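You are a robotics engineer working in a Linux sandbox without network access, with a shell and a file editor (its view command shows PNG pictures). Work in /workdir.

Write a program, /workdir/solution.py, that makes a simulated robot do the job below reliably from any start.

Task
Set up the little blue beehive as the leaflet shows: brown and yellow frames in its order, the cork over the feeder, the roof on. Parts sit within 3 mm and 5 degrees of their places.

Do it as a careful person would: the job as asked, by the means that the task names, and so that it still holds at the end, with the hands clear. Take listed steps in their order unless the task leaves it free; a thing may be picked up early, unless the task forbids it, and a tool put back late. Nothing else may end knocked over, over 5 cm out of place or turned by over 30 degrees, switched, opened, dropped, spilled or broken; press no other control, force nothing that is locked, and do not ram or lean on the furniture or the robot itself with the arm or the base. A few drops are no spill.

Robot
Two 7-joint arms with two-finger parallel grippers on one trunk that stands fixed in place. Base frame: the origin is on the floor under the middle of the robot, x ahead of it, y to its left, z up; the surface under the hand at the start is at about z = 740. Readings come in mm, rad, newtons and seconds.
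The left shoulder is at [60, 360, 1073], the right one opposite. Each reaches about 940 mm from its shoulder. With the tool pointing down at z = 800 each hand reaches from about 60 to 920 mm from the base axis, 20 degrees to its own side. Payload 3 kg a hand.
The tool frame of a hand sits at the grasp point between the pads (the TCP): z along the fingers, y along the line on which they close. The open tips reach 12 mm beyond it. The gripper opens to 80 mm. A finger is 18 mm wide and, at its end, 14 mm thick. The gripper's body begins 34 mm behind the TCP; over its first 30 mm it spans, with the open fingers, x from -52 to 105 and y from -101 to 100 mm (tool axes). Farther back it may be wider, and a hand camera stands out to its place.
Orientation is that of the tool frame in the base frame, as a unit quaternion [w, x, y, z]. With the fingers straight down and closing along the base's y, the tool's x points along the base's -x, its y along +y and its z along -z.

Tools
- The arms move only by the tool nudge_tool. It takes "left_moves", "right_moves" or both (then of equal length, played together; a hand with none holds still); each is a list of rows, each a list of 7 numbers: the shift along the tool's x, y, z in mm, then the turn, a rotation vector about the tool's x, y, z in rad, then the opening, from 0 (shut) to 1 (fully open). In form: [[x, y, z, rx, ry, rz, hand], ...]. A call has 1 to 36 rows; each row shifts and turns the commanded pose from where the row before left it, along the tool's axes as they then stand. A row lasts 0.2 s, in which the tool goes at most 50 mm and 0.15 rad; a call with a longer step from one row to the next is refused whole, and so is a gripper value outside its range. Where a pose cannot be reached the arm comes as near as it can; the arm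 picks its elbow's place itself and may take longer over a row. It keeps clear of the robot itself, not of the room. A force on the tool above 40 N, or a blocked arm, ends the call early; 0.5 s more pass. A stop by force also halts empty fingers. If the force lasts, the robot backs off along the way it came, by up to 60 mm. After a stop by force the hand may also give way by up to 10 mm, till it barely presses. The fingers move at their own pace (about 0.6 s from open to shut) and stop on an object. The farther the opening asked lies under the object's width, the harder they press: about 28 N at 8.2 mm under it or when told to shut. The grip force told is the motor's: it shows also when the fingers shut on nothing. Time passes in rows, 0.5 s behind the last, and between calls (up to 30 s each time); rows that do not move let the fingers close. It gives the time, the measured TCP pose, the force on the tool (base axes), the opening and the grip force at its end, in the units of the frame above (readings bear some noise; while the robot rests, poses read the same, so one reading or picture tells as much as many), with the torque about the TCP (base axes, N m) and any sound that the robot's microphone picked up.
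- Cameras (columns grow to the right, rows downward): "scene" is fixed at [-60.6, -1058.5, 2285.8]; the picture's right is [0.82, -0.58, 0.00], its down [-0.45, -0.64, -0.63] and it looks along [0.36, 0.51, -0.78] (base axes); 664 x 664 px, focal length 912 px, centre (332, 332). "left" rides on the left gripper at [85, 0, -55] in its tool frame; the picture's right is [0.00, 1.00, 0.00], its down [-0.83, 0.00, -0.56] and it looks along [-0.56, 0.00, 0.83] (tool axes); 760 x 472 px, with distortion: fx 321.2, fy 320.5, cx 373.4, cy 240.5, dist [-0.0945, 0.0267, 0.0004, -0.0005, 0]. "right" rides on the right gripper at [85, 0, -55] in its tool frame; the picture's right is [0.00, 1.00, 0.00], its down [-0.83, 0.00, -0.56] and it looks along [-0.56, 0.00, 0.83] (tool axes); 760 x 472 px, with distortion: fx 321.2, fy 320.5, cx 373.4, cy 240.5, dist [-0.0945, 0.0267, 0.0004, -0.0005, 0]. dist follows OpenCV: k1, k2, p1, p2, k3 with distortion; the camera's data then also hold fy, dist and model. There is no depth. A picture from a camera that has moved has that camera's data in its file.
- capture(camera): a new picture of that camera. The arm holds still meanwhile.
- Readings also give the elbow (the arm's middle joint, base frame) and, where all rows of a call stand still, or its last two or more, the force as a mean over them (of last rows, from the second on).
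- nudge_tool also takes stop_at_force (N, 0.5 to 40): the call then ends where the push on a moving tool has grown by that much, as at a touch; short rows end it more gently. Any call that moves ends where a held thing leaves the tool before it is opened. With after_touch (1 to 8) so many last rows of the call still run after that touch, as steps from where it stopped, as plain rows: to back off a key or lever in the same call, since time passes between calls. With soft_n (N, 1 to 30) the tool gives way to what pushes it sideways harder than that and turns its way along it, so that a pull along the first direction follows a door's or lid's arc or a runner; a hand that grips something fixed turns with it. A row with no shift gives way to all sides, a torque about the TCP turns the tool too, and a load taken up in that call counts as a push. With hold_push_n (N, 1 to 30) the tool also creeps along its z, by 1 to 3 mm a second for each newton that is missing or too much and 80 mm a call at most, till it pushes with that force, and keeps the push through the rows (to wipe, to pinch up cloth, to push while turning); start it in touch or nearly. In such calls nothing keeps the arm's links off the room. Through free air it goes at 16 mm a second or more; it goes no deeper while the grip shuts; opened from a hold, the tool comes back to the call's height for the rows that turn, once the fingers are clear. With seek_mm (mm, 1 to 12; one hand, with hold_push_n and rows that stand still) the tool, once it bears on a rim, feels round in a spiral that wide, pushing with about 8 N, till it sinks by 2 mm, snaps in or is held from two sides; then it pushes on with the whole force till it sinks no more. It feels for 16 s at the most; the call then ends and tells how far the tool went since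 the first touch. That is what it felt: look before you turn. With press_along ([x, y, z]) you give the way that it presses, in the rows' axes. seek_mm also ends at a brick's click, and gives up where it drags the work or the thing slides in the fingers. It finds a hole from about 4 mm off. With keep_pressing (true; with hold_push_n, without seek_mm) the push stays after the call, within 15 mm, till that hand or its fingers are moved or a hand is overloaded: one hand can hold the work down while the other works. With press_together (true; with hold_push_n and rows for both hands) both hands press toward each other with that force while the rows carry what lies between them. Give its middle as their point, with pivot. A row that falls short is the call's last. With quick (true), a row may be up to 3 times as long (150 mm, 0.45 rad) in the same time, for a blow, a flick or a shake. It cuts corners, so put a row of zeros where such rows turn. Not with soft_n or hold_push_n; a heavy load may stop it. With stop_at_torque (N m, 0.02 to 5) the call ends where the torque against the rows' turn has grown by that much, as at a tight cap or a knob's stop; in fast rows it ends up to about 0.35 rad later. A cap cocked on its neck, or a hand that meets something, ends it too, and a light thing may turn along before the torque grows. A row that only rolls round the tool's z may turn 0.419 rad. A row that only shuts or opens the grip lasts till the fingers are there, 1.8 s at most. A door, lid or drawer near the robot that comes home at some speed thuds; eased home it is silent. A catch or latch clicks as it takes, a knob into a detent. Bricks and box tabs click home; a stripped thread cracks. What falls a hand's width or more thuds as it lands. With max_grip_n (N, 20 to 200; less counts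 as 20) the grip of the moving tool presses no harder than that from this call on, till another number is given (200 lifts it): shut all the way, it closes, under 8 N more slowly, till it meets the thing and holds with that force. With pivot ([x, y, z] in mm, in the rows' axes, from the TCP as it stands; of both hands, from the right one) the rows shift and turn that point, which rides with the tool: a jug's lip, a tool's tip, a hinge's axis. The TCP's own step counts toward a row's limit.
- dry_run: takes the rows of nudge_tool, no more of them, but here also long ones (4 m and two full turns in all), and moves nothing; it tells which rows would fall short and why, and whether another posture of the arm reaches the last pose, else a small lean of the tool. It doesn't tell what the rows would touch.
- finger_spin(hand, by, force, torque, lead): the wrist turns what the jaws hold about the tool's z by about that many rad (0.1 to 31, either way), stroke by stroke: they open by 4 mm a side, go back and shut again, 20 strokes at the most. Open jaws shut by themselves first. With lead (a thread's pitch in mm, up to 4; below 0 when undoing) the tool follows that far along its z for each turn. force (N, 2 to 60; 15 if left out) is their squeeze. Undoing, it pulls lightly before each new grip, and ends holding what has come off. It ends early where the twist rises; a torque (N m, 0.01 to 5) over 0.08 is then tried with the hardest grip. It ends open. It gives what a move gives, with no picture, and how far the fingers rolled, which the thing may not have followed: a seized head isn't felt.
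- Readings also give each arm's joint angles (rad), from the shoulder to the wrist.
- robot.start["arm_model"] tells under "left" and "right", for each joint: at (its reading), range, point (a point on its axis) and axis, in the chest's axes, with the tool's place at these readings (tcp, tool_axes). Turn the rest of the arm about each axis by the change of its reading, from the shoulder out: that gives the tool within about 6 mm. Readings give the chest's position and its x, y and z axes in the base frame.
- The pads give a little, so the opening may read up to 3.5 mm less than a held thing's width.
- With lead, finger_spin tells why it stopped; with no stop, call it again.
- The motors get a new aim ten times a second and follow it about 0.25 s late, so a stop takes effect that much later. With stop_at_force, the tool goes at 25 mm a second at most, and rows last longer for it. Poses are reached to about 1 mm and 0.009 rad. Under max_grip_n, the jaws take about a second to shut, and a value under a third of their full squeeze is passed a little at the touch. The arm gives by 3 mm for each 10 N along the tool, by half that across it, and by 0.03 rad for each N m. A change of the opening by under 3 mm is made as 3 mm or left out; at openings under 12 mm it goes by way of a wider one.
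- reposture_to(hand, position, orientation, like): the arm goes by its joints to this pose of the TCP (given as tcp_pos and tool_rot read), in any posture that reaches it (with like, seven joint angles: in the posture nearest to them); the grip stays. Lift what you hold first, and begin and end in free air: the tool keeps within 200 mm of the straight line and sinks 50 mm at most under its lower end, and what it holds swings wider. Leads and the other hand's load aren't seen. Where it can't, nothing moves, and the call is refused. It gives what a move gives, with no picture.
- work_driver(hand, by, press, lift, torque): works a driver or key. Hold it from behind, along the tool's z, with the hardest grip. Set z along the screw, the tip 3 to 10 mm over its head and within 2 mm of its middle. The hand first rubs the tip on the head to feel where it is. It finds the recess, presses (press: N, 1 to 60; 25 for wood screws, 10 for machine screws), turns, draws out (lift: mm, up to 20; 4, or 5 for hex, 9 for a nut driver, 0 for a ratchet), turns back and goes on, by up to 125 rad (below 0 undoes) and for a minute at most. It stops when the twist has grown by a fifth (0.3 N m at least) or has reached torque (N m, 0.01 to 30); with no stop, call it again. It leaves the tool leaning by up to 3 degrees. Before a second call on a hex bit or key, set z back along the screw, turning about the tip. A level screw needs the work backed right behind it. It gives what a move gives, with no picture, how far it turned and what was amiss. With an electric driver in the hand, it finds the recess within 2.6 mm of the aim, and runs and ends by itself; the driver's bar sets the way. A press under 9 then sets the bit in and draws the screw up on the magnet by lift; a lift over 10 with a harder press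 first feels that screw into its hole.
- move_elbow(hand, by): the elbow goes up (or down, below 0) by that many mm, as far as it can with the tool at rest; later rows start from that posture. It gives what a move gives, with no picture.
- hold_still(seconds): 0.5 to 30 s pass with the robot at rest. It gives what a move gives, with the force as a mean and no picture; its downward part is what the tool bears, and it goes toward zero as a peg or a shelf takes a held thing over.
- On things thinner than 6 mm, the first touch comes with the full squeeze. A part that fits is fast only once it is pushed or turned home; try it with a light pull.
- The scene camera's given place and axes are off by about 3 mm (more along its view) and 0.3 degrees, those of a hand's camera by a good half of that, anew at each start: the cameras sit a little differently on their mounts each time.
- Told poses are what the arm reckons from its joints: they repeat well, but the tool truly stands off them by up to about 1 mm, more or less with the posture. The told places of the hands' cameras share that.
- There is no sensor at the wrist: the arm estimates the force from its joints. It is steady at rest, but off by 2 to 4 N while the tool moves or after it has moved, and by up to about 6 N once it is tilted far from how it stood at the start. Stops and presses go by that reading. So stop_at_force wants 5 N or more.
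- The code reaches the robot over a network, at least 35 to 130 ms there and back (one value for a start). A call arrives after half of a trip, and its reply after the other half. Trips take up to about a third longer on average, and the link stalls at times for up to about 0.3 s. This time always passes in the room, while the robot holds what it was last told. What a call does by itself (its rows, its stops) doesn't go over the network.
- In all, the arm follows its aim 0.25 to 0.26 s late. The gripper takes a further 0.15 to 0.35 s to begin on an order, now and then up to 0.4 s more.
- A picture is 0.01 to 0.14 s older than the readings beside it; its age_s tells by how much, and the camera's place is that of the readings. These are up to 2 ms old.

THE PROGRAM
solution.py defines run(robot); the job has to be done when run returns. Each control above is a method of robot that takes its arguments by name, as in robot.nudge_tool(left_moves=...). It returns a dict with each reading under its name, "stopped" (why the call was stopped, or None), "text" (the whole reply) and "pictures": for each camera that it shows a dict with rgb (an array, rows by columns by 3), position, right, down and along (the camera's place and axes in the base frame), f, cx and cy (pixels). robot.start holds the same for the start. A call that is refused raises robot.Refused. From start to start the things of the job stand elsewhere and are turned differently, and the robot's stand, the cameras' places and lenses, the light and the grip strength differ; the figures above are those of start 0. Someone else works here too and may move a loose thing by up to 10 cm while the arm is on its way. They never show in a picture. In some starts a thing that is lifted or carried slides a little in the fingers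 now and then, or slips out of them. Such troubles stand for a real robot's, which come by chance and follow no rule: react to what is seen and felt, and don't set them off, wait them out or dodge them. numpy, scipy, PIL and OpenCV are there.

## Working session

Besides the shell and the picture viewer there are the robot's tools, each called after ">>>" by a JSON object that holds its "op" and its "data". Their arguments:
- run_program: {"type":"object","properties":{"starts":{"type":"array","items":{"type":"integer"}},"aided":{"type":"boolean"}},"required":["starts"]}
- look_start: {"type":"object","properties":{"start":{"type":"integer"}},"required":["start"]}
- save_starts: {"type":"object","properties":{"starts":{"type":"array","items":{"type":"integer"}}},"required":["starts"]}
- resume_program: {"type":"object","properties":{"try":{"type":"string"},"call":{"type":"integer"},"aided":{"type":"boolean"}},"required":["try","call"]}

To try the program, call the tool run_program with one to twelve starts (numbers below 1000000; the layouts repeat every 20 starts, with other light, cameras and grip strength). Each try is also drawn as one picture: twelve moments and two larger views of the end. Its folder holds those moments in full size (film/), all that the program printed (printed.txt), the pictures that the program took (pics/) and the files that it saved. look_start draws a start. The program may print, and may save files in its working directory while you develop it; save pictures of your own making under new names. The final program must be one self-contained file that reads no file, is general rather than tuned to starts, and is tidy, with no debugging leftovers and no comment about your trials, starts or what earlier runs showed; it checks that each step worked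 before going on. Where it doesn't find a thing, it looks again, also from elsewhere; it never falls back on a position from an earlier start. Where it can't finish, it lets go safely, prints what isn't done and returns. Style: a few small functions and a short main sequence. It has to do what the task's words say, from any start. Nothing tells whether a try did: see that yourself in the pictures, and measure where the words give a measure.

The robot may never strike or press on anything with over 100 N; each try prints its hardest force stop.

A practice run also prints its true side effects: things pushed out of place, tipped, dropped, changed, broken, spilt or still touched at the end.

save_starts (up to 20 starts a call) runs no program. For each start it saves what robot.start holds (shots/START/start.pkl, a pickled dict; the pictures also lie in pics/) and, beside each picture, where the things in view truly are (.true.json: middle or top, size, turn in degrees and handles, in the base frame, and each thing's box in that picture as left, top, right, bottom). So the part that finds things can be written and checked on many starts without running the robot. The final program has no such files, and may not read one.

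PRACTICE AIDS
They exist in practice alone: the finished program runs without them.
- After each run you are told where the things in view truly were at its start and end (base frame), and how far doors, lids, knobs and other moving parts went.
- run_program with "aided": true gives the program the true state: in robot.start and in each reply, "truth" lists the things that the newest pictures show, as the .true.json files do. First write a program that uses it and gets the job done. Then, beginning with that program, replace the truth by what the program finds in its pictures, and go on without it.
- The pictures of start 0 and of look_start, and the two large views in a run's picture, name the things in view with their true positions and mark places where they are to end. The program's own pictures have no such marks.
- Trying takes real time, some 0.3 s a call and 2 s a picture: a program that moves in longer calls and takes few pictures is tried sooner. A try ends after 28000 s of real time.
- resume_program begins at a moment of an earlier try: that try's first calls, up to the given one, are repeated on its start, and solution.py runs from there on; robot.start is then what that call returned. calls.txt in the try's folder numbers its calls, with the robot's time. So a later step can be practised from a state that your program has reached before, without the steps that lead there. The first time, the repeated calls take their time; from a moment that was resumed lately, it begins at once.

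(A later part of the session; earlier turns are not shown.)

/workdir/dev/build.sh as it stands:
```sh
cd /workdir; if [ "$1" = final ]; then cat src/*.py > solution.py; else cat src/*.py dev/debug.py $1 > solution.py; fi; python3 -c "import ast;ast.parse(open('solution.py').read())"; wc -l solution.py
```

```bash
cd /workdir && cat src/f_job.py; cat dev/debug.py; cat dev/lg; cat dev/resume.py
```

```text
# ---------------------------------------------------------------- the job

FOUND, STILL_THERE = 0.33, 0.26  # the least quality of a match that was searched for, or followed
ON_THE_MAT = np.array([3, 3, 0.3, 0.1, 0.1, 1])
IN_THE_FINGERS = np.array([3, 0.8, 3, 0.8, 4, 0.8])
AIM_OFFSETS = [(0, 0), *[r * turn(Z, a)[:2, 0] for r in (1.2, 2.4) for a in (180, 0, 90, 270, 45, 225, 135, 315)]]


def off_seat(part, rise=0):
    """The part's pose in the axes of its seat, or of a place some way above that."""
    errors = [inv(part.base.place @ shift(z=rise) @ part.seat) @ part.place @ turned for turned in part.turns]
    return min(errors, key=lambda error: gap(HERE, error)[1])


def seated(part):
    error = off_seat(part)
    offset = apply(error, part.shape.middle)[0] - part.shape.middle
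    return np.linalg.norm(offset) < 3.2 and (angle(error[:3, 2], Z) < 8 if part.round else gap(HERE, error)[1] < 4)


class Job:
    def __init__(self, robot):
        self.arms = Arm(robot, "left"), Arm(robot, "right")
        self.hive, self.board = Thing("hive", HIVE, ANY), Thing("board", BOARD, ANY)
        self.parts = unpack(self.hive)
        self.holder, self.source = None, None

    def others(self, thing):
        return [(t.shape, t.place) for t in (self.hive, self.board, *self.parts) if t is not thing and t.place is not None]

    def note(self, thing, place):
        """Notes where a thing is; what is fitted to the hive goes with it."""
        for part in self.parts:
            if thing is self.hive and part.fitted:
                part.place = place @ inv(thing.place) @ part.place
        thing.place = place

    def use(self, arm):
        """Sends the other arm out of the way."""
        for other in self.arms:
            if other is not arm and other.aim is not other.home:
                other.travel(other.home)
        return arm

    # ------------------------------------------------------------ finding things

    def overview(self, arm, attempt):
        """Two views of an arm's half of the table, from other places at each attempt."""
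        views = []
        for y in (400, 130):
            x, yaw = ((570, 0), (480, 20), (650, -20))[attempt % 3]
            self.use(arm).travel(shift(x, y * arm.side, 1090) @ turn(Z, yaw) @ turn(Y, 14) @ DOWN)
            views.append(arm.look())
        return views

    def look_around(self, arm, target, height, yaws):
        views = []
        for yaw in yaws:
            self.use(arm).travel(arm.vantage(target, height, yaw))
            views.append(arm.look())
        return views

    def look_at(self, thing, attempt=0):
        """Two close views of a thing; the hive is measured too if it is near."""
        arm = min(self.arms, key=lambda a: np.linalg.norm(a.shoulder - thing.middle) + 100 * (a.aim is a.home))
        height = max(950, apply(thing.place, thing.shape.corners)[:, 2].max() + 100)
        views = self.look_around(arm, thing.middle, height, np.array([-45, 45]) + 25 * (attempt % 2) * arm.side)
        if np.linalg.norm(thing.middle - self.hive.middle) < 150:
            self.follow_base(thing, views)
        return views

    def survey(self):
        """Finds everything, and learns on the hive how each camera sits on its mount."""
        for attempt in range(3):
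            sides = {arm: self.overview(arm, attempt) for arm in self.arms}
            self.find_hive([views[1] for views in sides.values()], ((450, -300), (950, 300)))
            if all(self.calibrate(arm, sides[arm]) for arm in reversed(self.arms)):
                break
        else:
            raise Trouble("the hive was not found")
        self.find_frames(sides[self.arms[1]])
        for part in sorted(self.parts, key=lambda part: -part.shape.radius):
            if part.place is None:
                self.find(part, sides.get)

    def find_hive(self, views, area):
        guesses = scatter(self.hive, HERE, views, [], np.array(area))
        guesses[:, 2, 3] = MAT
        self.note(self.hive, recognise(self.hive, guesses, views, [], 2 * ON_THE_MAT).place)

    def calibrate(self, arm, earlier):
        views = self.look_around(arm, self.hive.middle, 1010, np.array([50, -20, -90]) * arm.side)
        arm.mount, self.hive.place = calibrate(self.hive.place, views)
        for view in earlier:
            view.camera = view.told @ arm.mount
        return rate(self.hive, self.hive.place, views, []).quality > FOUND

    def find_frames(self, views):
        """Finds the board with its rack. The three frames in it that look the most yellow are the yellow ones."""
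        def hue(slot):
            bar = apply(slot, np.linspace((-40, 0, 91), (40, 0, 91), 20))
            return np.median([(sample(v.hsv, pixel)[0] + 90) % 360 for v in views for pixel in v.project(bar) if v.covers(pixel)])

        guesses = jitter(self.hive.place @ shift(40), 12 * ON_THE_MAT)
        self.board.place = recognise(self.board, guesses, views, self.others(None), ON_THE_MAT).place
        slots = sorted(self.board.place @ RACK_SLOTS, key=hue)
        slots = [slot for kind in (slots[:3], slots[3:]) for slot in sorted(kind, key=lambda slot: -slot[1, 3])]
        for frame, slot in zip([part for part in self.parts if part.shape is FRAME], slots):
            frame.place = slot

    def find(self, part, views_of, fallen=False):
        """Searches the table for a part, the big ones' or the small ones' half first."""
        matches = []
        for arm in self.arms[::1 if part.shape.radius > 100 else -1]:
            ends = sorted((-100 * arm.side, 700 * arm.side))
            matches.append(search(part, views_of(arm), self.others(part), np.c_[(330, 950), ends], fallen))
            if matches[-1].quality > FOUND:
                break
        part.place = best_of(matches).place

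    def follow(self, thing, views, spread, frame=None):
        """Measures a thing near where it was. Tells whether it is still there, as far as can be seen."""
        match = track(thing, views, self.others(thing), spread, frame)
        if match.quality > STILL_THERE:
            self.note(thing, match.place)
        return match.quality > STILL_THERE or match.shown < GLIMPSE

    def follow_base(self, part, views):
        if not self.follow(self.hive, views, ON_THE_MAT):
            before = self.hive.place
            self.find_hive(views, around(self.hive, 130))
            if not self.follow(self.hive, views, ON_THE_MAT):
                self.note(self.hive, before)
                raise Trouble("the hive is not where it was")
        if part.base is not self.hive and part.base.fitted:
            self.follow(part.base, views, ON_THE_MAT / 2)

    def locate(self, part):
        """Measures a part from two sides. If it is gone, it is searched for nearby, then all over the table."""
        for attempt in range(6):
            views, others = self.look_at(part, attempt), self.others(part)
            match = best_of([recognise(part, jitter(part.place, part.play), views, others, part.play, resting=True),
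                             search(part, views, others, around(part, 25))])
            if match.quality > FOUND:
                return self.note(part, match.place)
            match = search(part, views, others, around(part, 120), fallen=True)
            if match.quality > FOUND and attempt % 3 < 2:
                part.place = match.place
            else:
                self.find(part, lambda arm: self.overview(arm, attempt), fallen=attempt > 0)
        raise Trouble(f"the {part.name} was not found")

    def sits(self, part):
        """Looks whether a part that was let go is in its seat."""
        match = track(part, self.look_at(part), self.others(part), part.play / 2)
        if match.quality > STILL_THERE:
            part.place = match.place
        return match.quality > STILL_THERE and seated(part)

    # ------------------------------------------------------------ moving things

    def plan(self, part):
        for plan in islice(plans(self.arms, part, part.place, self.others(part)), 60):
            poses = [(plan.pick.arm, plan.pick.tool), (plan.put.arm, plan.put.tool)]
            if plan.relay:
                poses += [(plan.pick.arm, giving_pose(plan)), (plan.put.arm, plan.relay.tool)]
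            if all(arm.reaches(tool) for arm, tool in poses):
                return plan
        return None

    def drag(self, part):
        """Slides a part out of a spot that is too tight for the open hand."""
        for arm, tool, way in drags(self.arms, part, self.others(part)):
            self.use(arm).grip(0)
            arm.travel(shift(z=15) @ tool)
            arm.move(shift(z=-15) @ tool, touch=6)
            arm.move(shift(*way) @ arm.aim, pace=8, press=5)
            part.place = shift(*way) @ part.place
            return arm.move(raised(arm.aim))
        raise Trouble(f"no hand can get at the {part.name}")

    def seize(self, part, hold, tool):
        """Takes a last look from close by and shuts the fingers on a part. Gives its pose in the hand."""
        arm, before = hold.arm, part.place
        arm.opening = opening_for(hold.grip, 4.5)
        arm.travel(tool @ APPROACH)
        if not self.follow(part, [arm.look()], part.play / 2) or gap(before, part.place)[0] > 6:
            raise Trouble(f"the {part.name} is not where it was")
        tool = shift(*(part.place - before)[:3] @ inv(before) @ tool[:, 3]) @ tool
        if not arm.move(tool @ APPROACH, tool, touch=12):
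            raise Trouble(f"the fingers met something beside the {part.name}")
        arm.grip(0)
        if arm.width < 1 or not -5 < arm.width - hold.grip.width < 4:
            raise Trouble(f"the fingers missed the {part.name}")
        askew = untwist(inv(arm.tool) @ part.place @ hold.turned @ hold.grip.pose)
        return twist(askew * (IN_THE_FINGERS > 1)) @ inv(hold.grip.pose)

    def release(self, arm):
        arm.grip(max(arm.width + 6, 13))
        arm.move(arm.aim @ APPROACH, touch=20)

    def sight(self, part, arm, held):
        """Measures a part in the fingers. Gives its pose in the hand, and the view."""
        views, part.place = [arm.look()], arm.tool @ held
        if arm.width < 1:
            raise Trouble(f"the {part.name} has slipped out of the fingers")
        self.follow(part, views, IN_THE_FINGERS, arm.tool)
        return inv(arm.tool) @ part.place, views

    def hand_over(self, part, plan, held):
        giver, taker = plan.pick.arm, plan.put.arm
        giver.travel(giving_pose(plan))
        self.sight(part, giver, held)
        held = self.seize(part, plan.relay, part.place @ plan.relay.turned @ plan.relay.grip.pose)
        self.holder, self.source = taker, None
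        self.release(giver)
        giver.move(giver.aim @ shift(z=-60))
        self.use(taker)
        return held

    def put(self, part, plan, held):
        """Lowers a part by feel from stop to stop, aiming anew at each. Where it catches, it tries a little to the side."""
        def go(stop, offset=(0, 0), touch=15):
            return arm.move(part.base.place @ shift(*offset) @ stop @ seat @ inv(held), touch=touch)

        def measured():
            measure, views = self.sight(part, arm, held)
            self.follow_base(part, views)
            return measure

        arm, seat, stops = plan.put.arm, part.seat @ plan.put.turned, [*part.stops, shift(z=plan.put.rise or -1)]
        arm.travel(part.base.place @ stops[0] @ seat @ inv(held))
        held = measured()
        for above, below in zip(stops, stops[1:]):
            offsets, lean = list(AIM_OFFSETS), np.zeros(2)
            for _ in range(8):
                offset = offsets.pop(np.argmin([np.hypot(*o) - 0.4 * np.dot(o, lean) for o in offsets]))
                go(above, offset)
                go(below, offset, touch=8)
                held = measured()
                error = off_seat(part, max(below[2, 3], 0))
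                if (apply(error, part.shape.bounds) - part.shape.bounds)[:, 2].max() < 2.2:
                    break
                lean = unit(error[:2, 2] + 1e-9)
                arm.move(raised(arm.aim, arm.aim[2, 3] + 3))
            else:
                raise Trouble(f"the {part.name} does not go in")
        self.release(arm)
        self.holder, part.place = None, part.base.place @ seat

    def carry(self, part, plan):
        arm = self.use(plan.pick.arm)
        held = self.seize(part, plan.pick, plan.pick.tool)
        self.holder, self.source = arm, arm.aim
        if not arm.move(raised(arm.aim), pace=25):
            raise Trouble(f"the {part.name} did not come up with the fingers")
        part.place = arm.tool @ held
        self.put(part, plan, self.hand_over(part, plan, held) if plan.relay else held)

    def let_go(self, part):
        """Frees both hands. A part that is still held is set down where it came from, or on a clear spot."""
        holder, self.holder = self.holder, None
        for arm in sorted(self.arms, key=lambda arm: arm is holder):
            if arm is holder and arm.width > 1:
                spot = clear_spot(part, arm.tool, self.others(part)) if self.source is None else self.source
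                held = inv(arm.tool) @ part.place
                with suppress(Trouble):
                    self.use(arm).travel(shift(z=-25 * (self.source is None)) @ spot)
                part.place = arm.tool @ held
            if arm.opening == 0:
                self.release(arm)

    def install(self, part):
        """Brings a part to its seat and sees that it sits there."""
        for _ in range(7):
            try:
                self.locate(part)
                if not seated(part):
                    plan = self.plan(part)
                    if plan is None:
                        self.drag(part)
                        continue
                    self.carry(part, plan)
                part.fitted = self.sits(part)
                if part.fitted:
                    return
            except Trouble as trouble:
                print(f"Setback: {trouble}.")
                self.let_go(part)
        raise Trouble(f"the {part.name} could not be seated")


def run(robot):
    job = Job(robot)
    try:
        job.survey()
        for part in job.parts:
            job.install(part)
        print("The hive is set up.")
    except (Trouble, robot.Refused) as trouble:
        print(f"Stopped: {trouble}. Not done: {', '.join(part.name for part in job.parts if not part.fitted)}.")
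    with suppress(Trouble, robot.Refused):
        job.use(None)


# ---- development logging
import pickle, time, traceback
np.set_printoptions(suppress=True, precision=1, linewidth=200)
_LOG = open('log.txt', 'w'); _TRUTH = []; _T0 = time.time(); _N = [0]; _STATE = {}
_NAME = {'feeder': 'hive feeder', 'cork': 'cork bung', 'roof': 'hive roof', 'hive': 'hive body', 'brown frame': 'brown comb frame', 'yellow frame': 'yellow foundation frame', 'board': 'hive parts board'}
def _log(*a): print(f'{time.time()-_T0:4.0f}s #{_N[0]}', *a, file=_LOG, flush=True)
def _err(t):
    c = [t.middle - x['centre'] for x in _TRUTH if x['name'] == _NAME.get(t.name, t.name) and 'centre' in x]
    return 'err ' + str(min(c, key=np.linalg.norm).round(1)) if c else ''
def _shot(view, items, label):
    px = [view.project(apply(p, view.edges_of(t.shape, p, _STATE['job'].others(t))[0])) for t, p in items]
    im = np.ascontiguousarray((255 * (np.clip(view.rgb, 0, 255) / 255) ** .8).astype(np.uint8)[:, :, ::-1])
    for q, col in zip(px, ((255, 0, 255), (0, 255, 0), (255, 255, 0))):
        for a in q: cv2.circle(im, tuple(np.int32(a * 16)), 12, col, -1, cv2.LINE_AA, 4)
    cv2.putText(im, f'{view.n} {label}', (5, 22), 0, .7, (0, 255, 255), 2)
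    cv2.imwrite(f'v{view.n:03d}.jpg', im)
class _Robot:
    def __init__(s, r): s.r = r; s.start = r.start; s.Refused = r.Refused; s.pics = 0
    def __getattr__(s, k):
        def f(**kw):
            out = getattr(s.r, k)(**kw); _N[0] += 1
            if k == 'capture': _TRUTH[:] = out.get('truth', []); s.pics += 1; _STATE['pic'] = out['pictures'][kw['camera']]
            if k == 'nudge_tool' and out['stopped']: _log('   STOP', out['stopped'].replace('the force on the tool changed by as much as was asked', 'touch').split(';')[0], kw.get('stop_at_force'))
            if k == 'nudge_tool' and 'short' in out['text']: _log('   SHORT', [l for l in out['text'].split('\n') if 'short' in l])
            if k == 'nudge_tool' and 'sound' in out['text']: _log('   SOUND', [l for l in out['text'].split('\n') if 'sound' in l])
            if k == 'dry_run' and 'short' in out['text']: _log('   dry', out['text'][:150])
            if k == 'reposture_to': _log('   REPOSTURE', out[kw['hand'] + '_joint angles'])
            return out
        return f
def _wrap(cls, name, after=None, before=None):
    f = getattr(cls, name)
    def g(s, *a, **k):
        if before: before(s, *a, **k)
        try: r = f(s, *a, **k)
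        except Trouble as e:
            if not hasattr(e, 'told'): _log('TROUBLE in', name, str(e)[:110]); e.told = 1
            raise
        if after: after(s, r, *a, **k)
        return r
    setattr(cls, name, g)
def _all(j): return (j.hive, j.board, *j.parts)
def _look(s, v):
    v.n = s.robot.pics; _STATE['views'] = (_STATE.get('views', []) + [v])[-2:]
    job = _STATE['job']; pic = dict(_STATE['pic']); pic['rgb'] = cv2.imencode('.png', pic['rgb'])[1]
    pickle.dump(dict(pic=pic, mount=s.mount, tool=s.tool, width=s.width, call=_N[0], truth=list(_TRUTH), arm=s.name, joints=s.reading[s.name + '_joint angles'], places=[t.place for t in _all(job)]), open(f'v{v.n:03d}.pkl', 'wb'))
_wrap(Arm, 'look', _look)
_wrap(Arm, 'unwind', before=lambda s: _log('   UNWIND', s.name, s.reading[s.name + '_joint angles'], s.tool[:3, 3]))
def _q(s, t, views): m = rate(t, t.place, views, s.others(t)); return f'q{m.quality:.2f}/{m.shown:.0f}'
def _pre(s, t, *a, **k): _STATE['before'] = t.middle
def _follow(s, r, t, views, *a):
    if t.name != 'hive' or not r or np.linalg.norm(t.middle - _STATE['before']) > 1.5: _log(f'   v{views[-1].n} follow', t.name, '' if r else 'FALSE', _q(s, t, views), 'moved', t.middle - _STATE['before'], _err(t))
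    if (t.name != 'hive' and not t.fitted) or not r:
        for v in views: _shot(v, [(t, t.place), (s.hive, s.hive.place)], 'follow ' + t.name)
_wrap(Job, 'follow', _follow, _pre)
def _locate(tag):
    def f(s, r, t):
        vs = _STATE['views']; e = untwist(off_seat(t)); _log(f'v{vs[-1].n} {tag}', t.name, '' if r is None else r, _q(s, t, vs), t.middle, 'tilt', round(angle(t.place[:3, 2], Z)), _err(t), e if np.linalg.norm(e[:3]) < 40 else '')
        for v in vs: _shot(v, [(t, t.place), (s.hive, s.hive.place)], tag + ' ' + t.name)
    return f
_wrap(Job, 'locate', _locate('LOCATE')); _wrap(Job, 'sits', _locate('SITS'))
def _dump(s, name): pickle.dump(dict(call=_N[0], places=[t.place for t in _all(s)], fitted=[t.fitted for t in _all(s)], mounts=[a.mount for a in s.arms], postures=[a.posture for a in s.arms]), open(name, 'wb'))
def _survey(s, r):
    _log('SURVEY', s.hive.place[:3, 3], s.board.place[:3, 3], [untwist(a.mount) for a in s.arms])
    pickle.dump([t.place for t in _all(s)], open('places.pkl', 'wb')); _STATE['surveyed'] = 1
_wrap(Job, 'survey', _survey)
_wrap(Job, 'install', before=lambda s, t: _dump(s, f'state{s.parts.index(t)}.pkl'))
_wrap(Job, 'find', lambda s, r, t, v, **k: _log('FIND', t.name, t.middle, round(angle(t.place[:3, 2], Z))) if 'surveyed' in _STATE else 0)
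_wrap(Job, 'find_hive', lambda s, r, *a: _log('FIND hive', s.hive.place[:3, 3]) if 'surveyed' in _STATE else 0)
def _show(h): return f"{h.arm.name[0]} c{h.cost:.1f} at{(h.grip.pose[:3,3]).round()} w{h.grip.width} tilt{angle(h.tool[:3,2],-Z):.0f} wr{h.arm.wrist(h.tool)[1]:.0f} st{h.arm.stretch(h.tool):.0f} rise{h.rise}"
_wrap(Job, 'plan', lambda s, p, t: _log('  PLAN', _show(p.pick), '>', _show(p.put), 'RELAY' if p.relay else '') if p else _log('  NO PLAN'))
_wrap(Job, 'drag', lambda s, r, t: _log('  DRAGGED', t.middle))
_wrap(Job, 'seize', lambda s, r, t, h, *a: _log('  SEIZED width', h.arm.width, 'q3', h.arm.reading[h.arm.name + '_joint angles'][:3]))
_off_seat = off_seat
def off_seat(part, rise=None):
    e = _off_seat(part, rise or 0)
    if rise is not None:
        a = _STATE['job'].holder; top = apply(e, part.shape.bounds[-1] * Z)[0] - part.shape.bounds[-1] * Z
        _log(f'     at{rise:.0f}', untwist(e), 'top', top[:2], 'high', round((apply(e, part.shape.bounds) - part.shape.bounds)[:, 2].max(), 1), 'F', a.reading[a.name + '_ft_force'])
    return e
for _n in ('put', 'carry', 'let_go'): _wrap(Job, _n)
_init = Job.__init__
def _job(s, r): _init(s, r); _STATE['job'] = s
Job.__init__ = _job
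_run = run
def run(robot):
    try: _run(_Robot(robot))
    except Exception: _log(traceback.format_exc()); raise
    _log('END', sum(p.fitted for p in _STATE['job'].parts))
#!/bin/bash
# lg RUN [from-regex] [lines] [exclude-regex]
awk -v p="${2:-.}" '$0~p{f=1} f' /workdir/runs/$1/log.txt | sed -E 's/ +/ /g; s/\[ /[/g; s/ \]/]/g; s/stopped in //; s/^ ?[0-9]+s //; s/entrance //; s/queen cell //; s/ frame/F/; s/ hand\)/)/' | grep -vE "${4:-^$}" | cut -c1-150 | head -${3:-60}
"usage: resume.py RUN K  -> builds solution.py that goes on at part K; prints the call to resume at"
import sys,pickle,os,base64
raw=open(f'/workdir/runs/{sys.argv[1]}/state{sys.argv[2]}.pkl','rb').read(); d=pickle.loads(raw)
open('/tmp/resume_extra.py','w').write(f'''
import base64
_SAVED = pickle.loads(base64.b64decode({base64.b64encode(raw)!r}))
def _restore(s):
    for t, p, f in zip(_all(s), _SAVED['places'], _SAVED['fitted']): t.place, t.fitted = p, f
    for a, m, q in zip(s.arms, _SAVED['mounts'], _SAVED['postures']): a.mount, a.posture, a.opening = m, q, a.width
    _N[0] = _SAVED['call']; _STATE['surveyed'] = 1
Job.survey = _restore
_install = Job.install
Job.install = lambda s, p: None if p.fitted else _install(s, p)
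''')
os.system('sh /workdir/dev/build.sh /tmp/resume_extra.py'); print('call',d['call'])
```

```bash
cd /workdir && for s in 0 3 6 7 14 15; do echo "== $s"; grep -n -E "TROUBLE|UNWIND|END|NO PLAN|DRAGGED" runs/011_start$s/log.txt | sed -E 's/ +/ /g' | cut -c1-140 | head -14; done
```

```text
== 0
89: 746s #241 NO PLAN
91: 762s #247 DRAGGED [ 640.8 -417.6 772.8]
93: 799s #251 NO PLAN
95: 813s #257 DRAGGED [ 640.9 -417.6 773. ]
97: 839s #261 NO PLAN
99: 856s #267 DRAGGED [ 641.5 -418.1 772.8]
101: 908s #275 NO PLAN
103: 921s #281 DRAGGED [ 641.7 -417.6 773. ]
105: 947s #285 NO PLAN
107: 962s #291 DRAGGED [ 642.3 -417.8 772.9]
109: 984s #295 NO PLAN
111:1022s #301 DRAGGED [ 642. -364.9 772.6]
113:1084s #309 NO PLAN
115:1124s #315 DRAGGED [ 642.6 -364.3 772.9]
== 3
133: 922s #310 TROUBLE in put the entrance gate does not go in
176: 993s #378 NO PLAN
178:1006s #384 DRAGGED [443. 0.6 747.7]
220:1069s #449 NO PLAN
222:1083s #455 DRAGGED [396.1 -0.2 744.5]
260:1230s #519 TROUBLE in put the entrance gate does not go in
303:1364s #591 NO PLAN
305:1377s #598 DRAGGED [423.2 29.1 745. ]
313:1419s #614 TROUBLE in carry the entrance gate did not come up with the fingers
346:1602s #670 TROUBLE in put the entrance gate does not go in
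347:1613s #674 TROUBLE in install the entrance gate could not be seated
348:1615s #675 END 8
== 6
5: 329s #33 TROUBLE in seize the feeder is not where it was
103: 856s #266 NO PLAN
105: 872s #272 DRAGGED [ 652.8 -318.4 762.8]
130: 996s #326 TROUBLE in put the hive is not where it was
230:1305s #465 TROUBLE in put the queen cell plug does not go in
247:1375s #495 TROUBLE in sits the hive is not where it was
268:1451s #522 TROUBLE in sits the hive is not where it was
272:1471s #526 TROUBLE in locate the hive is not where it was
276:1488s #530 TROUBLE in locate the hive is not where it was
280:1509s #534 TROUBLE in locate the hive is not where it was
284:1527s #538 TROUBLE in locate the hive is not where it was
285:1527s #538 TROUBLE in install the queen cell plug could not be seated
286:1531s #539 END 11
== 7
17: 385s #61 TROUBLE in seize the feeder lid is not where it was
146: 952s #362 TROUBLE in put the crown board does not go in
205:1188s #481 END 13
== 14
52: 572s #144 TROUBLE in carry the brown frame did not come up with the fingers
100: 797s #258 TROUBLE in put the yellow frame does not go in
146:1044s #369 TROUBLE in seize the fingers met something beside the entrance gate
147:1052s #371 UNWIND right [-0.07, 0.344, 0.047, 2.016, -0.429, 0.991, 0.661] [ 623. -423.9 914.7]
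150:1099s #381 NO PLAN
151:1127s #381 TROUBLE in drag no hand can get at the entrance gate
153:1159s #385 NO PLAN
154:1186s #385 TROUBLE in drag no hand can get at the entrance gate
156:1215s #389 NO PLAN
157:1248s #389 TROUBLE in drag no hand can get at the entrance gate
159:1280s #393 NO PLAN
160:1314s #393 TROUBLE in drag no hand can get at the entrance gate
162:1340s #397 NO PLAN
163:1376s #397 TROUBLE in drag no hand can get at the entrance gate
== 15
56: 528s #124 TROUBLE in put the brown frame does not go in
57: 530s #125 UNWIND right [0.288, 0.684, 0.058, 1.616, -0.482, 0.398, 0.731] [ 788.8 -102.3 923.7]
65: 994s #213 TROUBLE in locate the brown frame was not found
71:1380s #281 TROUBLE in locate the brown frame was not found
73:1468s #299 UNWIND right [-0.073, 0.935, 0.536, 1.054, -0.457, 1.225, -0.187] [ 816. -180.5 951.3]
80:1731s #363 TROUBLE in locate the brown frame was not found
83:1800s #380 NO PLAN
84:1803s #380 TROUBLE in drag no hand can get at the brown frame
86:1863s #395 UNWIND left [0.801, -0.658, -1.136, 2.211, -0.614, 1.299, -0.059] [ 471.6 605. 1100.2]
93:2151s #467 TROUBLE in locate the brown frame was not found
94:2156s #469 UNWIND right [0.047, 0.86, 0.429, 1.145, -0.342, 1.196, 0.983] [ 784.6 -123. 951.4]
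101:2389s #527 UNWIND left [2.861, -1.267, -1.585, 1.227, -1.293, 1.543, 0.0] [ 722.8 9.2 1027.9]
106:2506s #557 TROUBLE in locate the brown frame was not found
107:2506s #557 TROUBLE in install the brown frame could not be seated
```

```bash
cd /workdir && sed -n 44,58p runs/011_start14/log.txt | sed -E 's/ +/ /g' | cut -c1-170; echo ...; sed -n 76,112p runs/011_start14/log.txt | sed -E 's/ +/ /g' | cut -c1-170; echo; sed -n 305,316p runs/011_start3/log.txt | sed -E 's/ +/ /g' | cut -c1-170; ls
```

```text
 536s #126 v40 follow brown frame q0.55/120 moved [0.2 0.1 0.1] err [ 0.3 1.6 -0.8]
 537s #126 at0 [ 1.9 0.3 -0. -0.3 -0.5 -0.2] top [1.1 0.7] high 0.5 F [1.6, -1.5, 2.3]
 546s #132 v42 SITS brown frame True q0.37/833 [704.9 68.4 823.2] tilt 0 err [-1.1 1.4 0.2] [ 0.1 0.4 -0. -0. -0. -0.1]
 559s #136 v44 LOCATE brown frame q0.43/976 [ 795.4 -233.7 802.8] tilt 1 err [ 0.4 1.3 -0.2] 
 565s #138 PLAN r c0.1 at[ 0. 0. 96.] w16 tilt1 wr-55 st671 rise0 > r c3.3 at[ 0. 0. 96.] w16 tilt0 wr-77 st684 rise8 
 569s #141 v45 follow brown frame q0.63/207 moved [0. 0.1 0. ] err [ 0.4 1.4 -0.2]
 571s #143 SEIZED width 15.5 q3 [-0.094, 0.913, 0.372]
 572s #144 STOP stopped in row 6 (right hand): the held thing left the tool None
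 572s #144 TROUBLE in carry the brown frame did not come up with the fingers
 588s #150 v47 LOCATE brown frame q0.42/978 [ 795.3 -234.3 802.9] tilt 0 err [ 0.3 0.7 -0.1] 
 599s #152 PLAN r c0.2 at[ 0. 0. 96.] w16 tilt0 wr-55 st673 rise0 > r c3.3 at[ 0. 0. 96.] w16 tilt0 wr-77 st684 rise8 
 602s #155 v48 follow brown frame q0.64/208 moved [-0. 0.1 0. ] err [ 0.3 0.8 -0.1]
 603s #157 SEIZED width 15.5 q3 [-0.103, 0.92, 0.386]
 607s #160 v49 follow brown frame q0.49/198 moved [ 0.7 0. -3. ] err [ 0.6 0. -1. ]
 612s #163 v50 follow brown frame q0.48/161 moved [-0.9 0.3 0.7] err [-0.6 0.9 -0.1]
...
 694s #204 v62 follow yellow frame q0.56/78 moved [ 0. 0. -0.] err [-1.8 0.8 1. ]
 694s #204 at9 [-1.5 -0. 1.7 0.1 0. -0. ] top [-1.4 -0.2] high 1.7 F [0.7, 1.6, 0.0]
 705s #211 v64 SITS yellow frame True q0.48/584 [705.7 161. 823.3] tilt 0 err [-0.3 1. 0.3] [ 0.5 0.4 -0. -0.1 0. -0.2]
 720s #216 v66 LOCATE yellow frame q0.41/968 [ 795.7 -313.2 803.5] tilt 2 err [0.7 1.8 0.5] 
 727s #218 PLAN r c0.7 at[-2. 0. 98.] w16 tilt15 wr-50 st607 rise0 > r c3.6 at[-2. 0. 98.] w16 tilt14 wr-81 st674 rise8 
 730s #221 v67 follow yellow frame q0.49/208 moved [0. 0.2 0. ] err [0.7 2. 0.5]
 732s #223 SEIZED width 14.9 q3 [-0.103, 0.737, 0.183]
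 738s #226 v68 follow yellow frame FALSE q0.12/194 moved [0. 0. 0.] err [0.4 0.8 0.1]
 743s #229 v69 follow yellow frame q0.47/139 moved [-1.6 1.2 0.8] err [-1.1 2.6 0.3]
 743s #229 at18 [-1.9 1.5 3.1 0.3 1.1 -0.3] top [-0.1 1. ] high 4.3 F [0.1, -0.2, 2.8]
 751s #233 v70 follow yellow frame q0.42/142 moved [-0.1 0. -0.1] err [-1.8 2. 0.2]
 751s #233 at18 [ 1.1 -0.1 2.1 0.2 0.3 0.1] top [ 1.6 -0.4] high 2.4 F [0.3, 1.5, 0.1]
 759s #237 v71 follow yellow frame q0.45/141 moved [-0.1 -0. 0. ] err [-1.9 2.3 0.6]
 760s #237 at18 [ 0.5 -1.2 2.4 0.2 0.5 0.1] top [ 1.3 -1.5] high 2.9 F [-0.1, 0.5, -0.2]
 767s #241 v72 follow yellow frame q0.41/142 moved [-0. -0.1 -0. ] err [-1.2 2.3 0.5]
 767s #241 at18 [ 1.9 1.1 2.2 0.4 -0. 0.1] top [1.8 0.5] high 2.3 F [2.3, 1.0, 0.3]
 774s #245 v73 follow yellow frame q0.46/139 moved [-0.1 -0.1 0. ] err [-1.7 2.3 0.7]
 774s #245 at18 [ 0.1 -0.9 2.5 0.4 0.1 0.2] top [ 0.3 -1.5] high 2.6 F [-0.6, 0.2, -0.8]
 781s #249 v74 follow yellow frame q0.46/138 moved [-0. -0. 0.] err [-1.7 1.4 0.9]
 781s #249 at18 [-0.8 0.3 2.7 0.4 0.2 0.2] top [-0.6 -0.3] high 2.9 F [0.4, 0.6, -1.1]
 788s #253 v75 follow yellow frame q0.43/139 moved [0. 0.1 0.1] err [-1.7 1.3 0.4]
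 788s #253 at18 [-0.7 0. 2.2 0.2 0. -0.3] top [-0.6 -0.3] high 2.3 F [0.9, 0.6, -0.4]
 796s #257 v76 follow yellow frame q0.45/138 moved [-0.1 -0. 0.1] err [-1.6 1.9 0.7]
 797s #257 at18 [ 0.4 -2.4 2.5 0.2 0. -0.2] top [ 0.5 -2.7] high 2.5 F [0.0, -0.8, 0.9]
 797s #258 TROUBLE in put the yellow frame does not go in
 821s #266 v78 LOCATE yellow frame q0.49/964 [ 796.1 -313.3 802.7] tilt 1 err [ 0.1 0.7 -0.3] 
 827s #268 PLAN r c0.7 at[-2. 0. 98.] w16 tilt15 wr-50 st609 rise0 > r c3.7 at[-2. 0. 98.] w16 tilt14 wr-81 st674 rise8 
 830s #271 v79 follow yellow frame q0.60/206 moved [-0.1 -0.7 0.6] err [0.1 0.1 0.3]
 831s #273 SEIZED width 14.9 q3 [-0.082, 0.737, 0.162]
 838s #276 v80 follow yellow frame q0.31/199 moved [ 0.2 -0.5 0.4] err [0.8 0.4 0.2]
 844s #279 v81 follow yellow frame q0.44/138 moved [-1.4 0.4 0.9] err [-0.5 0.2 1.2]
 845s #279 at18 [-2.4 1.1 3. 0.1 0.9 0.6] top [-0.9 0.9] high 3.9 F [1.1, -0.2, 1.7]
 853s #283 v82 follow yellow frame q0.49/137 moved [-0.9 -0.3 -0.3] err [-2. 0.2 0.9]
 854s #283 at18 [-0.8 -0.1 1.8 -0.2 1. -0.4] top [0.7 0.2] high 2.8 F [1.6, 0.4, -0.9]
 860s #287 v83 follow yellow frame q0.45/136 moved [-0.1 0.2 -0.1] err [-2.3 -0.2 0.6]
 861s #287 at18 [ 0.6 1.5 2.4 0.3 0.1 -0.4] top [0.8 1. ] high 2.6 F [0.1, 0.5, 2.6]
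 868s #291 v84 follow yellow frame q0.45/137 moved [ 0.1 -0.1 0. ] err [-1.2 0.6 0.4]

1377s #598 DRAGGED [423.2 29.1 745. ]
1403s #602 v115 LOCATE entrance gate q0.57/745 [423.5 27.9 744. ] tilt 74 err [-0.5 -1.1 -1. ] 
1410s #603 dry right hand would fall short: row 6, 7, 8 (row 6: the arm would meet the other arm; short by 85.0 mm and 0.419 rad; no clear posture reaches the last p
1411s #604 dry right hand would fall short: row 6, 7, 8 (row 6: the arm would meet the other arm; short by 85.0 mm and 0.419 rad; no clear posture reaches the last p
1411s #608 PLAN l c1.3 at[ 8. 0. 57.] w50 tilt1 wr-92 st425 rise0 > r c0.4 at[-14. 0. 85.] w25 tilt0 wr-81 st564 rise0 RELAY
1416s #611 v116 follow entrance gate q0.45/312 moved [0. 0.2 0.2] err [-0.4 -0.9 -0.8]
1418s #613 SEIZED width 49.2 q3 [0.635, 0.482, 0.093]
1419s #614 STOP stopped in row 4 (left hand): the held thing left the tool None
1419s #614 TROUBLE in carry the entrance gate did not come up with the fingers
1507s #624 v120 LOCATE entrance gate q0.50/1109 [424. -34.1 750.7] tilt 90 err [-0. -0.1 -0.3] 
1511s #626 PLAN l c4.9 at[-19. 0. 84.] w25 tilt45 wr-87 st388 rise0 > l c4.2 at[-19. 0. 84.] w25 tilt45 wr79 st441 rise0 
1516s #629 v121 follow entrance gate q0.55/359 moved [-0. 0.6 1.1] err [-0. 0.5 0.8]
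dev
pics
runs
shots
solution.py
src
start0
```

```bash
cd /workdir && grep -h "SHORT" runs/01*/log.txt | head -3 | cut -c1-250; grep -E "follow hive|FIND hive" runs/011*/log.txt | sed -E 's/ +/ /g; s/runs.011_//; s/.log.txt//' | cut -c1-130 | head -24; sed -n 122,131p runs/011_start6/log.txt | sed -E 's/ +/ /g' | cut -c1-150; cat dev/st.py; tail -5 runs/011_start7/calls.txt | cut -c1-200
```

```text
2389s #527    SHORT ['left hand out of reach, approached as far as the arm can: row 10 (row 10: joint 1 at its end (1 is at the shoulder); short by 11.0 mm and 0.052 rad)']
2389s #528    SHORT ['left hand out of reach, approached as far as the arm can: row 1 (row 1: joint 1 at its end (1 is at the shoulder); short by 30.0 mm and 0.0 rad)']
start3:1209s #510 v107 follow hive q0.52/719 moved [ 2.7 0.3 -0.1] err [0.7 1.1 0.6]
start3:1528s #635 v122 follow hive q0.55/1412 moved [ 1.3 -1. -0.3] err [ 1.7 -0.1 0.3]
start6: 932s #299 v91 follow hive q0.74/306 moved [-1.1 -1.1 0.1] err [ 0.3 -1.2 0.8]
start6: 988s #326 v99 follow hive FALSE q0.21/83 moved [0. 0. 0.] err [ 0.6 -0.7 0.8]
start6: 993s #326 FIND hive [702.6 6.1 751.8]
start6: 995s #326 v99 follow hive FALSE q0.18/255 moved [0. 0. 0.] err [14.2 27.2 0.3]
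start6:1043s #345 v103 follow hive FALSE q0.17/81 moved [0. 0. 0.] err [ 0.6 -0.7 0.8]
start6:1048s #345 FIND hive [584.2 84.5 752. ]
start6:1062s #348 v104 follow hive FALSE q0.01/77 moved [0. 0. 0.] err [-86.9 115.1 0.5]
start6:1065s #348 FIND hive [642.4 -22.8 753. ]
start6:1206s #416 v123 follow hive q0.16/55 moved [3.3 2.9 1.6] err [-25.3 9.9 2.9]
start6:1364s #495 v144 follow hive FALSE q0.06/121 moved [0. 0. 0.] err [-25.3 9.9 2.9]
start6:1373s #495 FIND hive [ 785.5 -103.4 751.6]
start6:1375s #495 v144 follow hive FALSE q0.06/222 moved [0. 0. 0.] err [ 97.8 -81.7 0.3]
start6:1388s #499 v146 follow hive q0.04/122 moved [-1.1 2.4 0.5] err [-26.4 12.3 3.4]
start6:1438s #522 v152 follow hive FALSE q0.14/160 moved [0. 0. 0.] err [-26.4 12.3 3.4]
start6:1447s #522 FIND hive [ 786.6 -117.9 750.6]
start6:1451s #522 v152 follow hive FALSE q0.10/737 moved [0. 0. 0.] err [101.3 -61.3 -0.8]
start6:1463s #526 v154 follow hive FALSE q0.11/160 moved [0. 0. 0.] err [-26.4 12.3 3.4]
start6:1468s #526 FIND hive [ 777.3 -116.3 751.9]
start6:1471s #526 v154 follow hive FALSE q0.06/200 moved [0. 0. 0.] err [ 88.5 -94.9 0.5]
start6:1481s #530 v156 follow hive FALSE q0.13/161 moved [0. 0. 0.] err [-26.4 12.3 3.4]
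start6:1486s #530 FIND hive [ 784.5 -115.3 751.5]
start6:1488s #530 v156 follow hive FALSE q0.07/660 moved [0. 0. 0.] err [ 99.2 -58.6 0.1]
 971s #316 dry right hand would fall short: row 7, 8, 9 (row 7: the arm would meet the other arm; short by 92.0 mm and 0.14 rad; no clear posture reac
 971s #318 PLAN l c0.4 at[ -1. -29. 25.] w14 tilt10 wr-44 st511 rise0 > l c1.4 at[ -1. -29. 25.] w14 tilt10 wr-101 st670 rise0 
 977s #321 v98 follow crown board q0.64/1297 moved [ 0.4 -0.5 -0.5] err [ 1.4 -1.1 -0.7]
 979s #323 SEIZED width 13.9 q3 [0.342, 0.595, -0.061]
 985s #326 v99 follow crown board q0.54/931 moved [ 1. -0.1 -0.2] err [-0.2 -1. -1.1]
 988s #326 v99 follow hive FALSE q0.21/83 moved [0. 0. 0.] err [ 0.6 -0.7 0.8]
 993s #326 FIND hive [702.6 6.1 751.8]
 995s #326 v99 follow hive FALSE q0.18/255 moved [0. 0. 0.] err [14.2 27.2 0.3]
 996s #326 TROUBLE in put the hive is not where it was
1022s #334 v101 LOCATE crown board q0.58/3214 [590.7 218.5 766.9] tilt 0 err [ 0.7 -0.5 -0.1] 
from lib import *
import pickle,glob
def load(run,n):
    d=pickle.load(open(f'/workdir/runs/{run}/v{n:03d}.pkl','rb'))
    if d['pic']['rgb'].ndim<3: d['pic']['rgb']=cv2.imdecode(d['pic']['rgb'],1)
    global _P
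    try: _P
    except NameError:
        hive=Thing('hive',HIVE,ANY); _P=(hive,Thing('board',BOARD,ANY),unpack(hive))
    hive,board,parts=_P
    for t,p in zip((hive,board,*parts),d['places']): t.place=p
    v=View(d['pic'],d['mount'],hand_bodies(d['tool'],d['width'])[:3]); v.d=d
    return v,hive,board,parts
def oth(t,hive,board,parts): return [(x.shape,x.place) for x in (hive,board,*parts) if x is not t and x.place is not None]
477 1025.0 s nudge_tool
478 1025.1 s capture
479 1028.9 s nudge_tool
480 1028.9 s capture
481 1034.5 s nudge_tool
```

```bash
cd /workdir && cat dev/sub.py; ls runs | tr '\n' ' '; ls runs/*/places.pkl | wc -l; grep -hE "LOCATE (cork|queen)" runs/01*/log.txt | sed -E 's/ +/ /g' | cut -c1-110 | head -12; cat dev/plan.py
```

```text
def sub(f,*pairs):
    f='/workdir/src/'+f if '/' not in f else f
    s=open(f).read()
    for a,b in pairs:
        assert a in s,(f,a)
        s=s.replace(a,b)
    open(f,'w').write(s)
002_start3 003_start3 004_start7 005_start7 006_start0 006_start14 007_start10 007_start15 007_start16 007_start3 007_start6 007_start9 008_start7 009_start3 009_start7 010_start7 011_start0 011_start14 011_start15 011_start3 011_start6 011_start7 16
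1152s #386 v115 LOCATE cork q0.59/308 [ 600.7 -441.1 762.8] tilt 2 err [ 1.7 -0.1 -1.2] 
1224s #420 v125 LOCATE queen cell plug q0.47/303 [ 525.5 -389.2 763.3] tilt 7 err [-0.5 -1.2 0.3] 
1330s #473 v138 LOCATE queen cell plug q0.48/302 [ 526.6 -388.6 763.7] tilt 1 err [0.6 0.4 0.7] 
1400s #499 v146 LOCATE queen cell plug q0.46/255 [631.6 -42.9 876.8] tilt 2 err [ 1.6 0.1 -2.2] [-0.4 1.9 3.5 
1035s #405 v119 LOCATE cork q0.62/301 [ 559.4 -297.2 762.9] tilt 2 err [ 0.4 -0.2 -1.1] 
1095s #431 v127 LOCATE queen cell plug q0.53/282 [ 496.7 -319.3 761.6] tilt 1 err [ 0.7 -0.3 -1.4] 
from lib import *
import time,os
from types import SimpleNamespace as NS
def show(h): 
    return f"{h.arm.name[0]} c{h.cost:.1f} at{(h.grip.pose[:3,3]).round()} w{h.grip.width} tilt{angle(h.tool[:3,2],-Z):.0f} wr{h.arm.wrist(h.tool)[1]:.0f} st{h.arm.stretch(h.tool):.0f} rise{h.rise}"
if __name__=='__main__':
  robot=NS(start=pickle.load(open('/workdir/shots/0/start.pkl','rb'))); arms=[Arm(robot,n) for n in ('left','right')]
  for f in sys.argv[1:]:
    hive=Thing('hive',HIVE,ANY); parts=unpack(hive); all_=[hive,Thing('board',BOARD,ANY)]+parts
    for t,p in zip(all_,pickle.load(open(f+'/places.pkl','rb'))): t.place=p
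    print(f, hive.place[:2,3].round())
    for t in parts:
        if os.environ.get('ONLY') and parts.index(t)!=int(os.environ['ONLY']): t.place=t.base.place@t.seat; continue
        t0=time.time(); p=next(plans(arms,t,t.place,[(k.shape,k.place) for k in all_ if k is not t]),None)
        print(' ',t.name[:8],f'{time.time()-t0:.0f}s',*([show(p.pick),'>',show(p.put) if p.relay else show(p.put).split(' ',1)[1].split(' at')[0]+' tilt'+show(p.put).split('tilt')[1],'RELAY' if p.relay else ''] if p else ['NONE']))
        if not p: t0=time.time(); sh=next(drags(arms,t,[(k.shape,k.place) for k in all_ if k is not t]),None); print('   shove',t.middle,sh and (sh[0].name,sh[1][:3,3],sh[2]),round(time.time()-t0))
        t.place=t.base.place@t.seat
```

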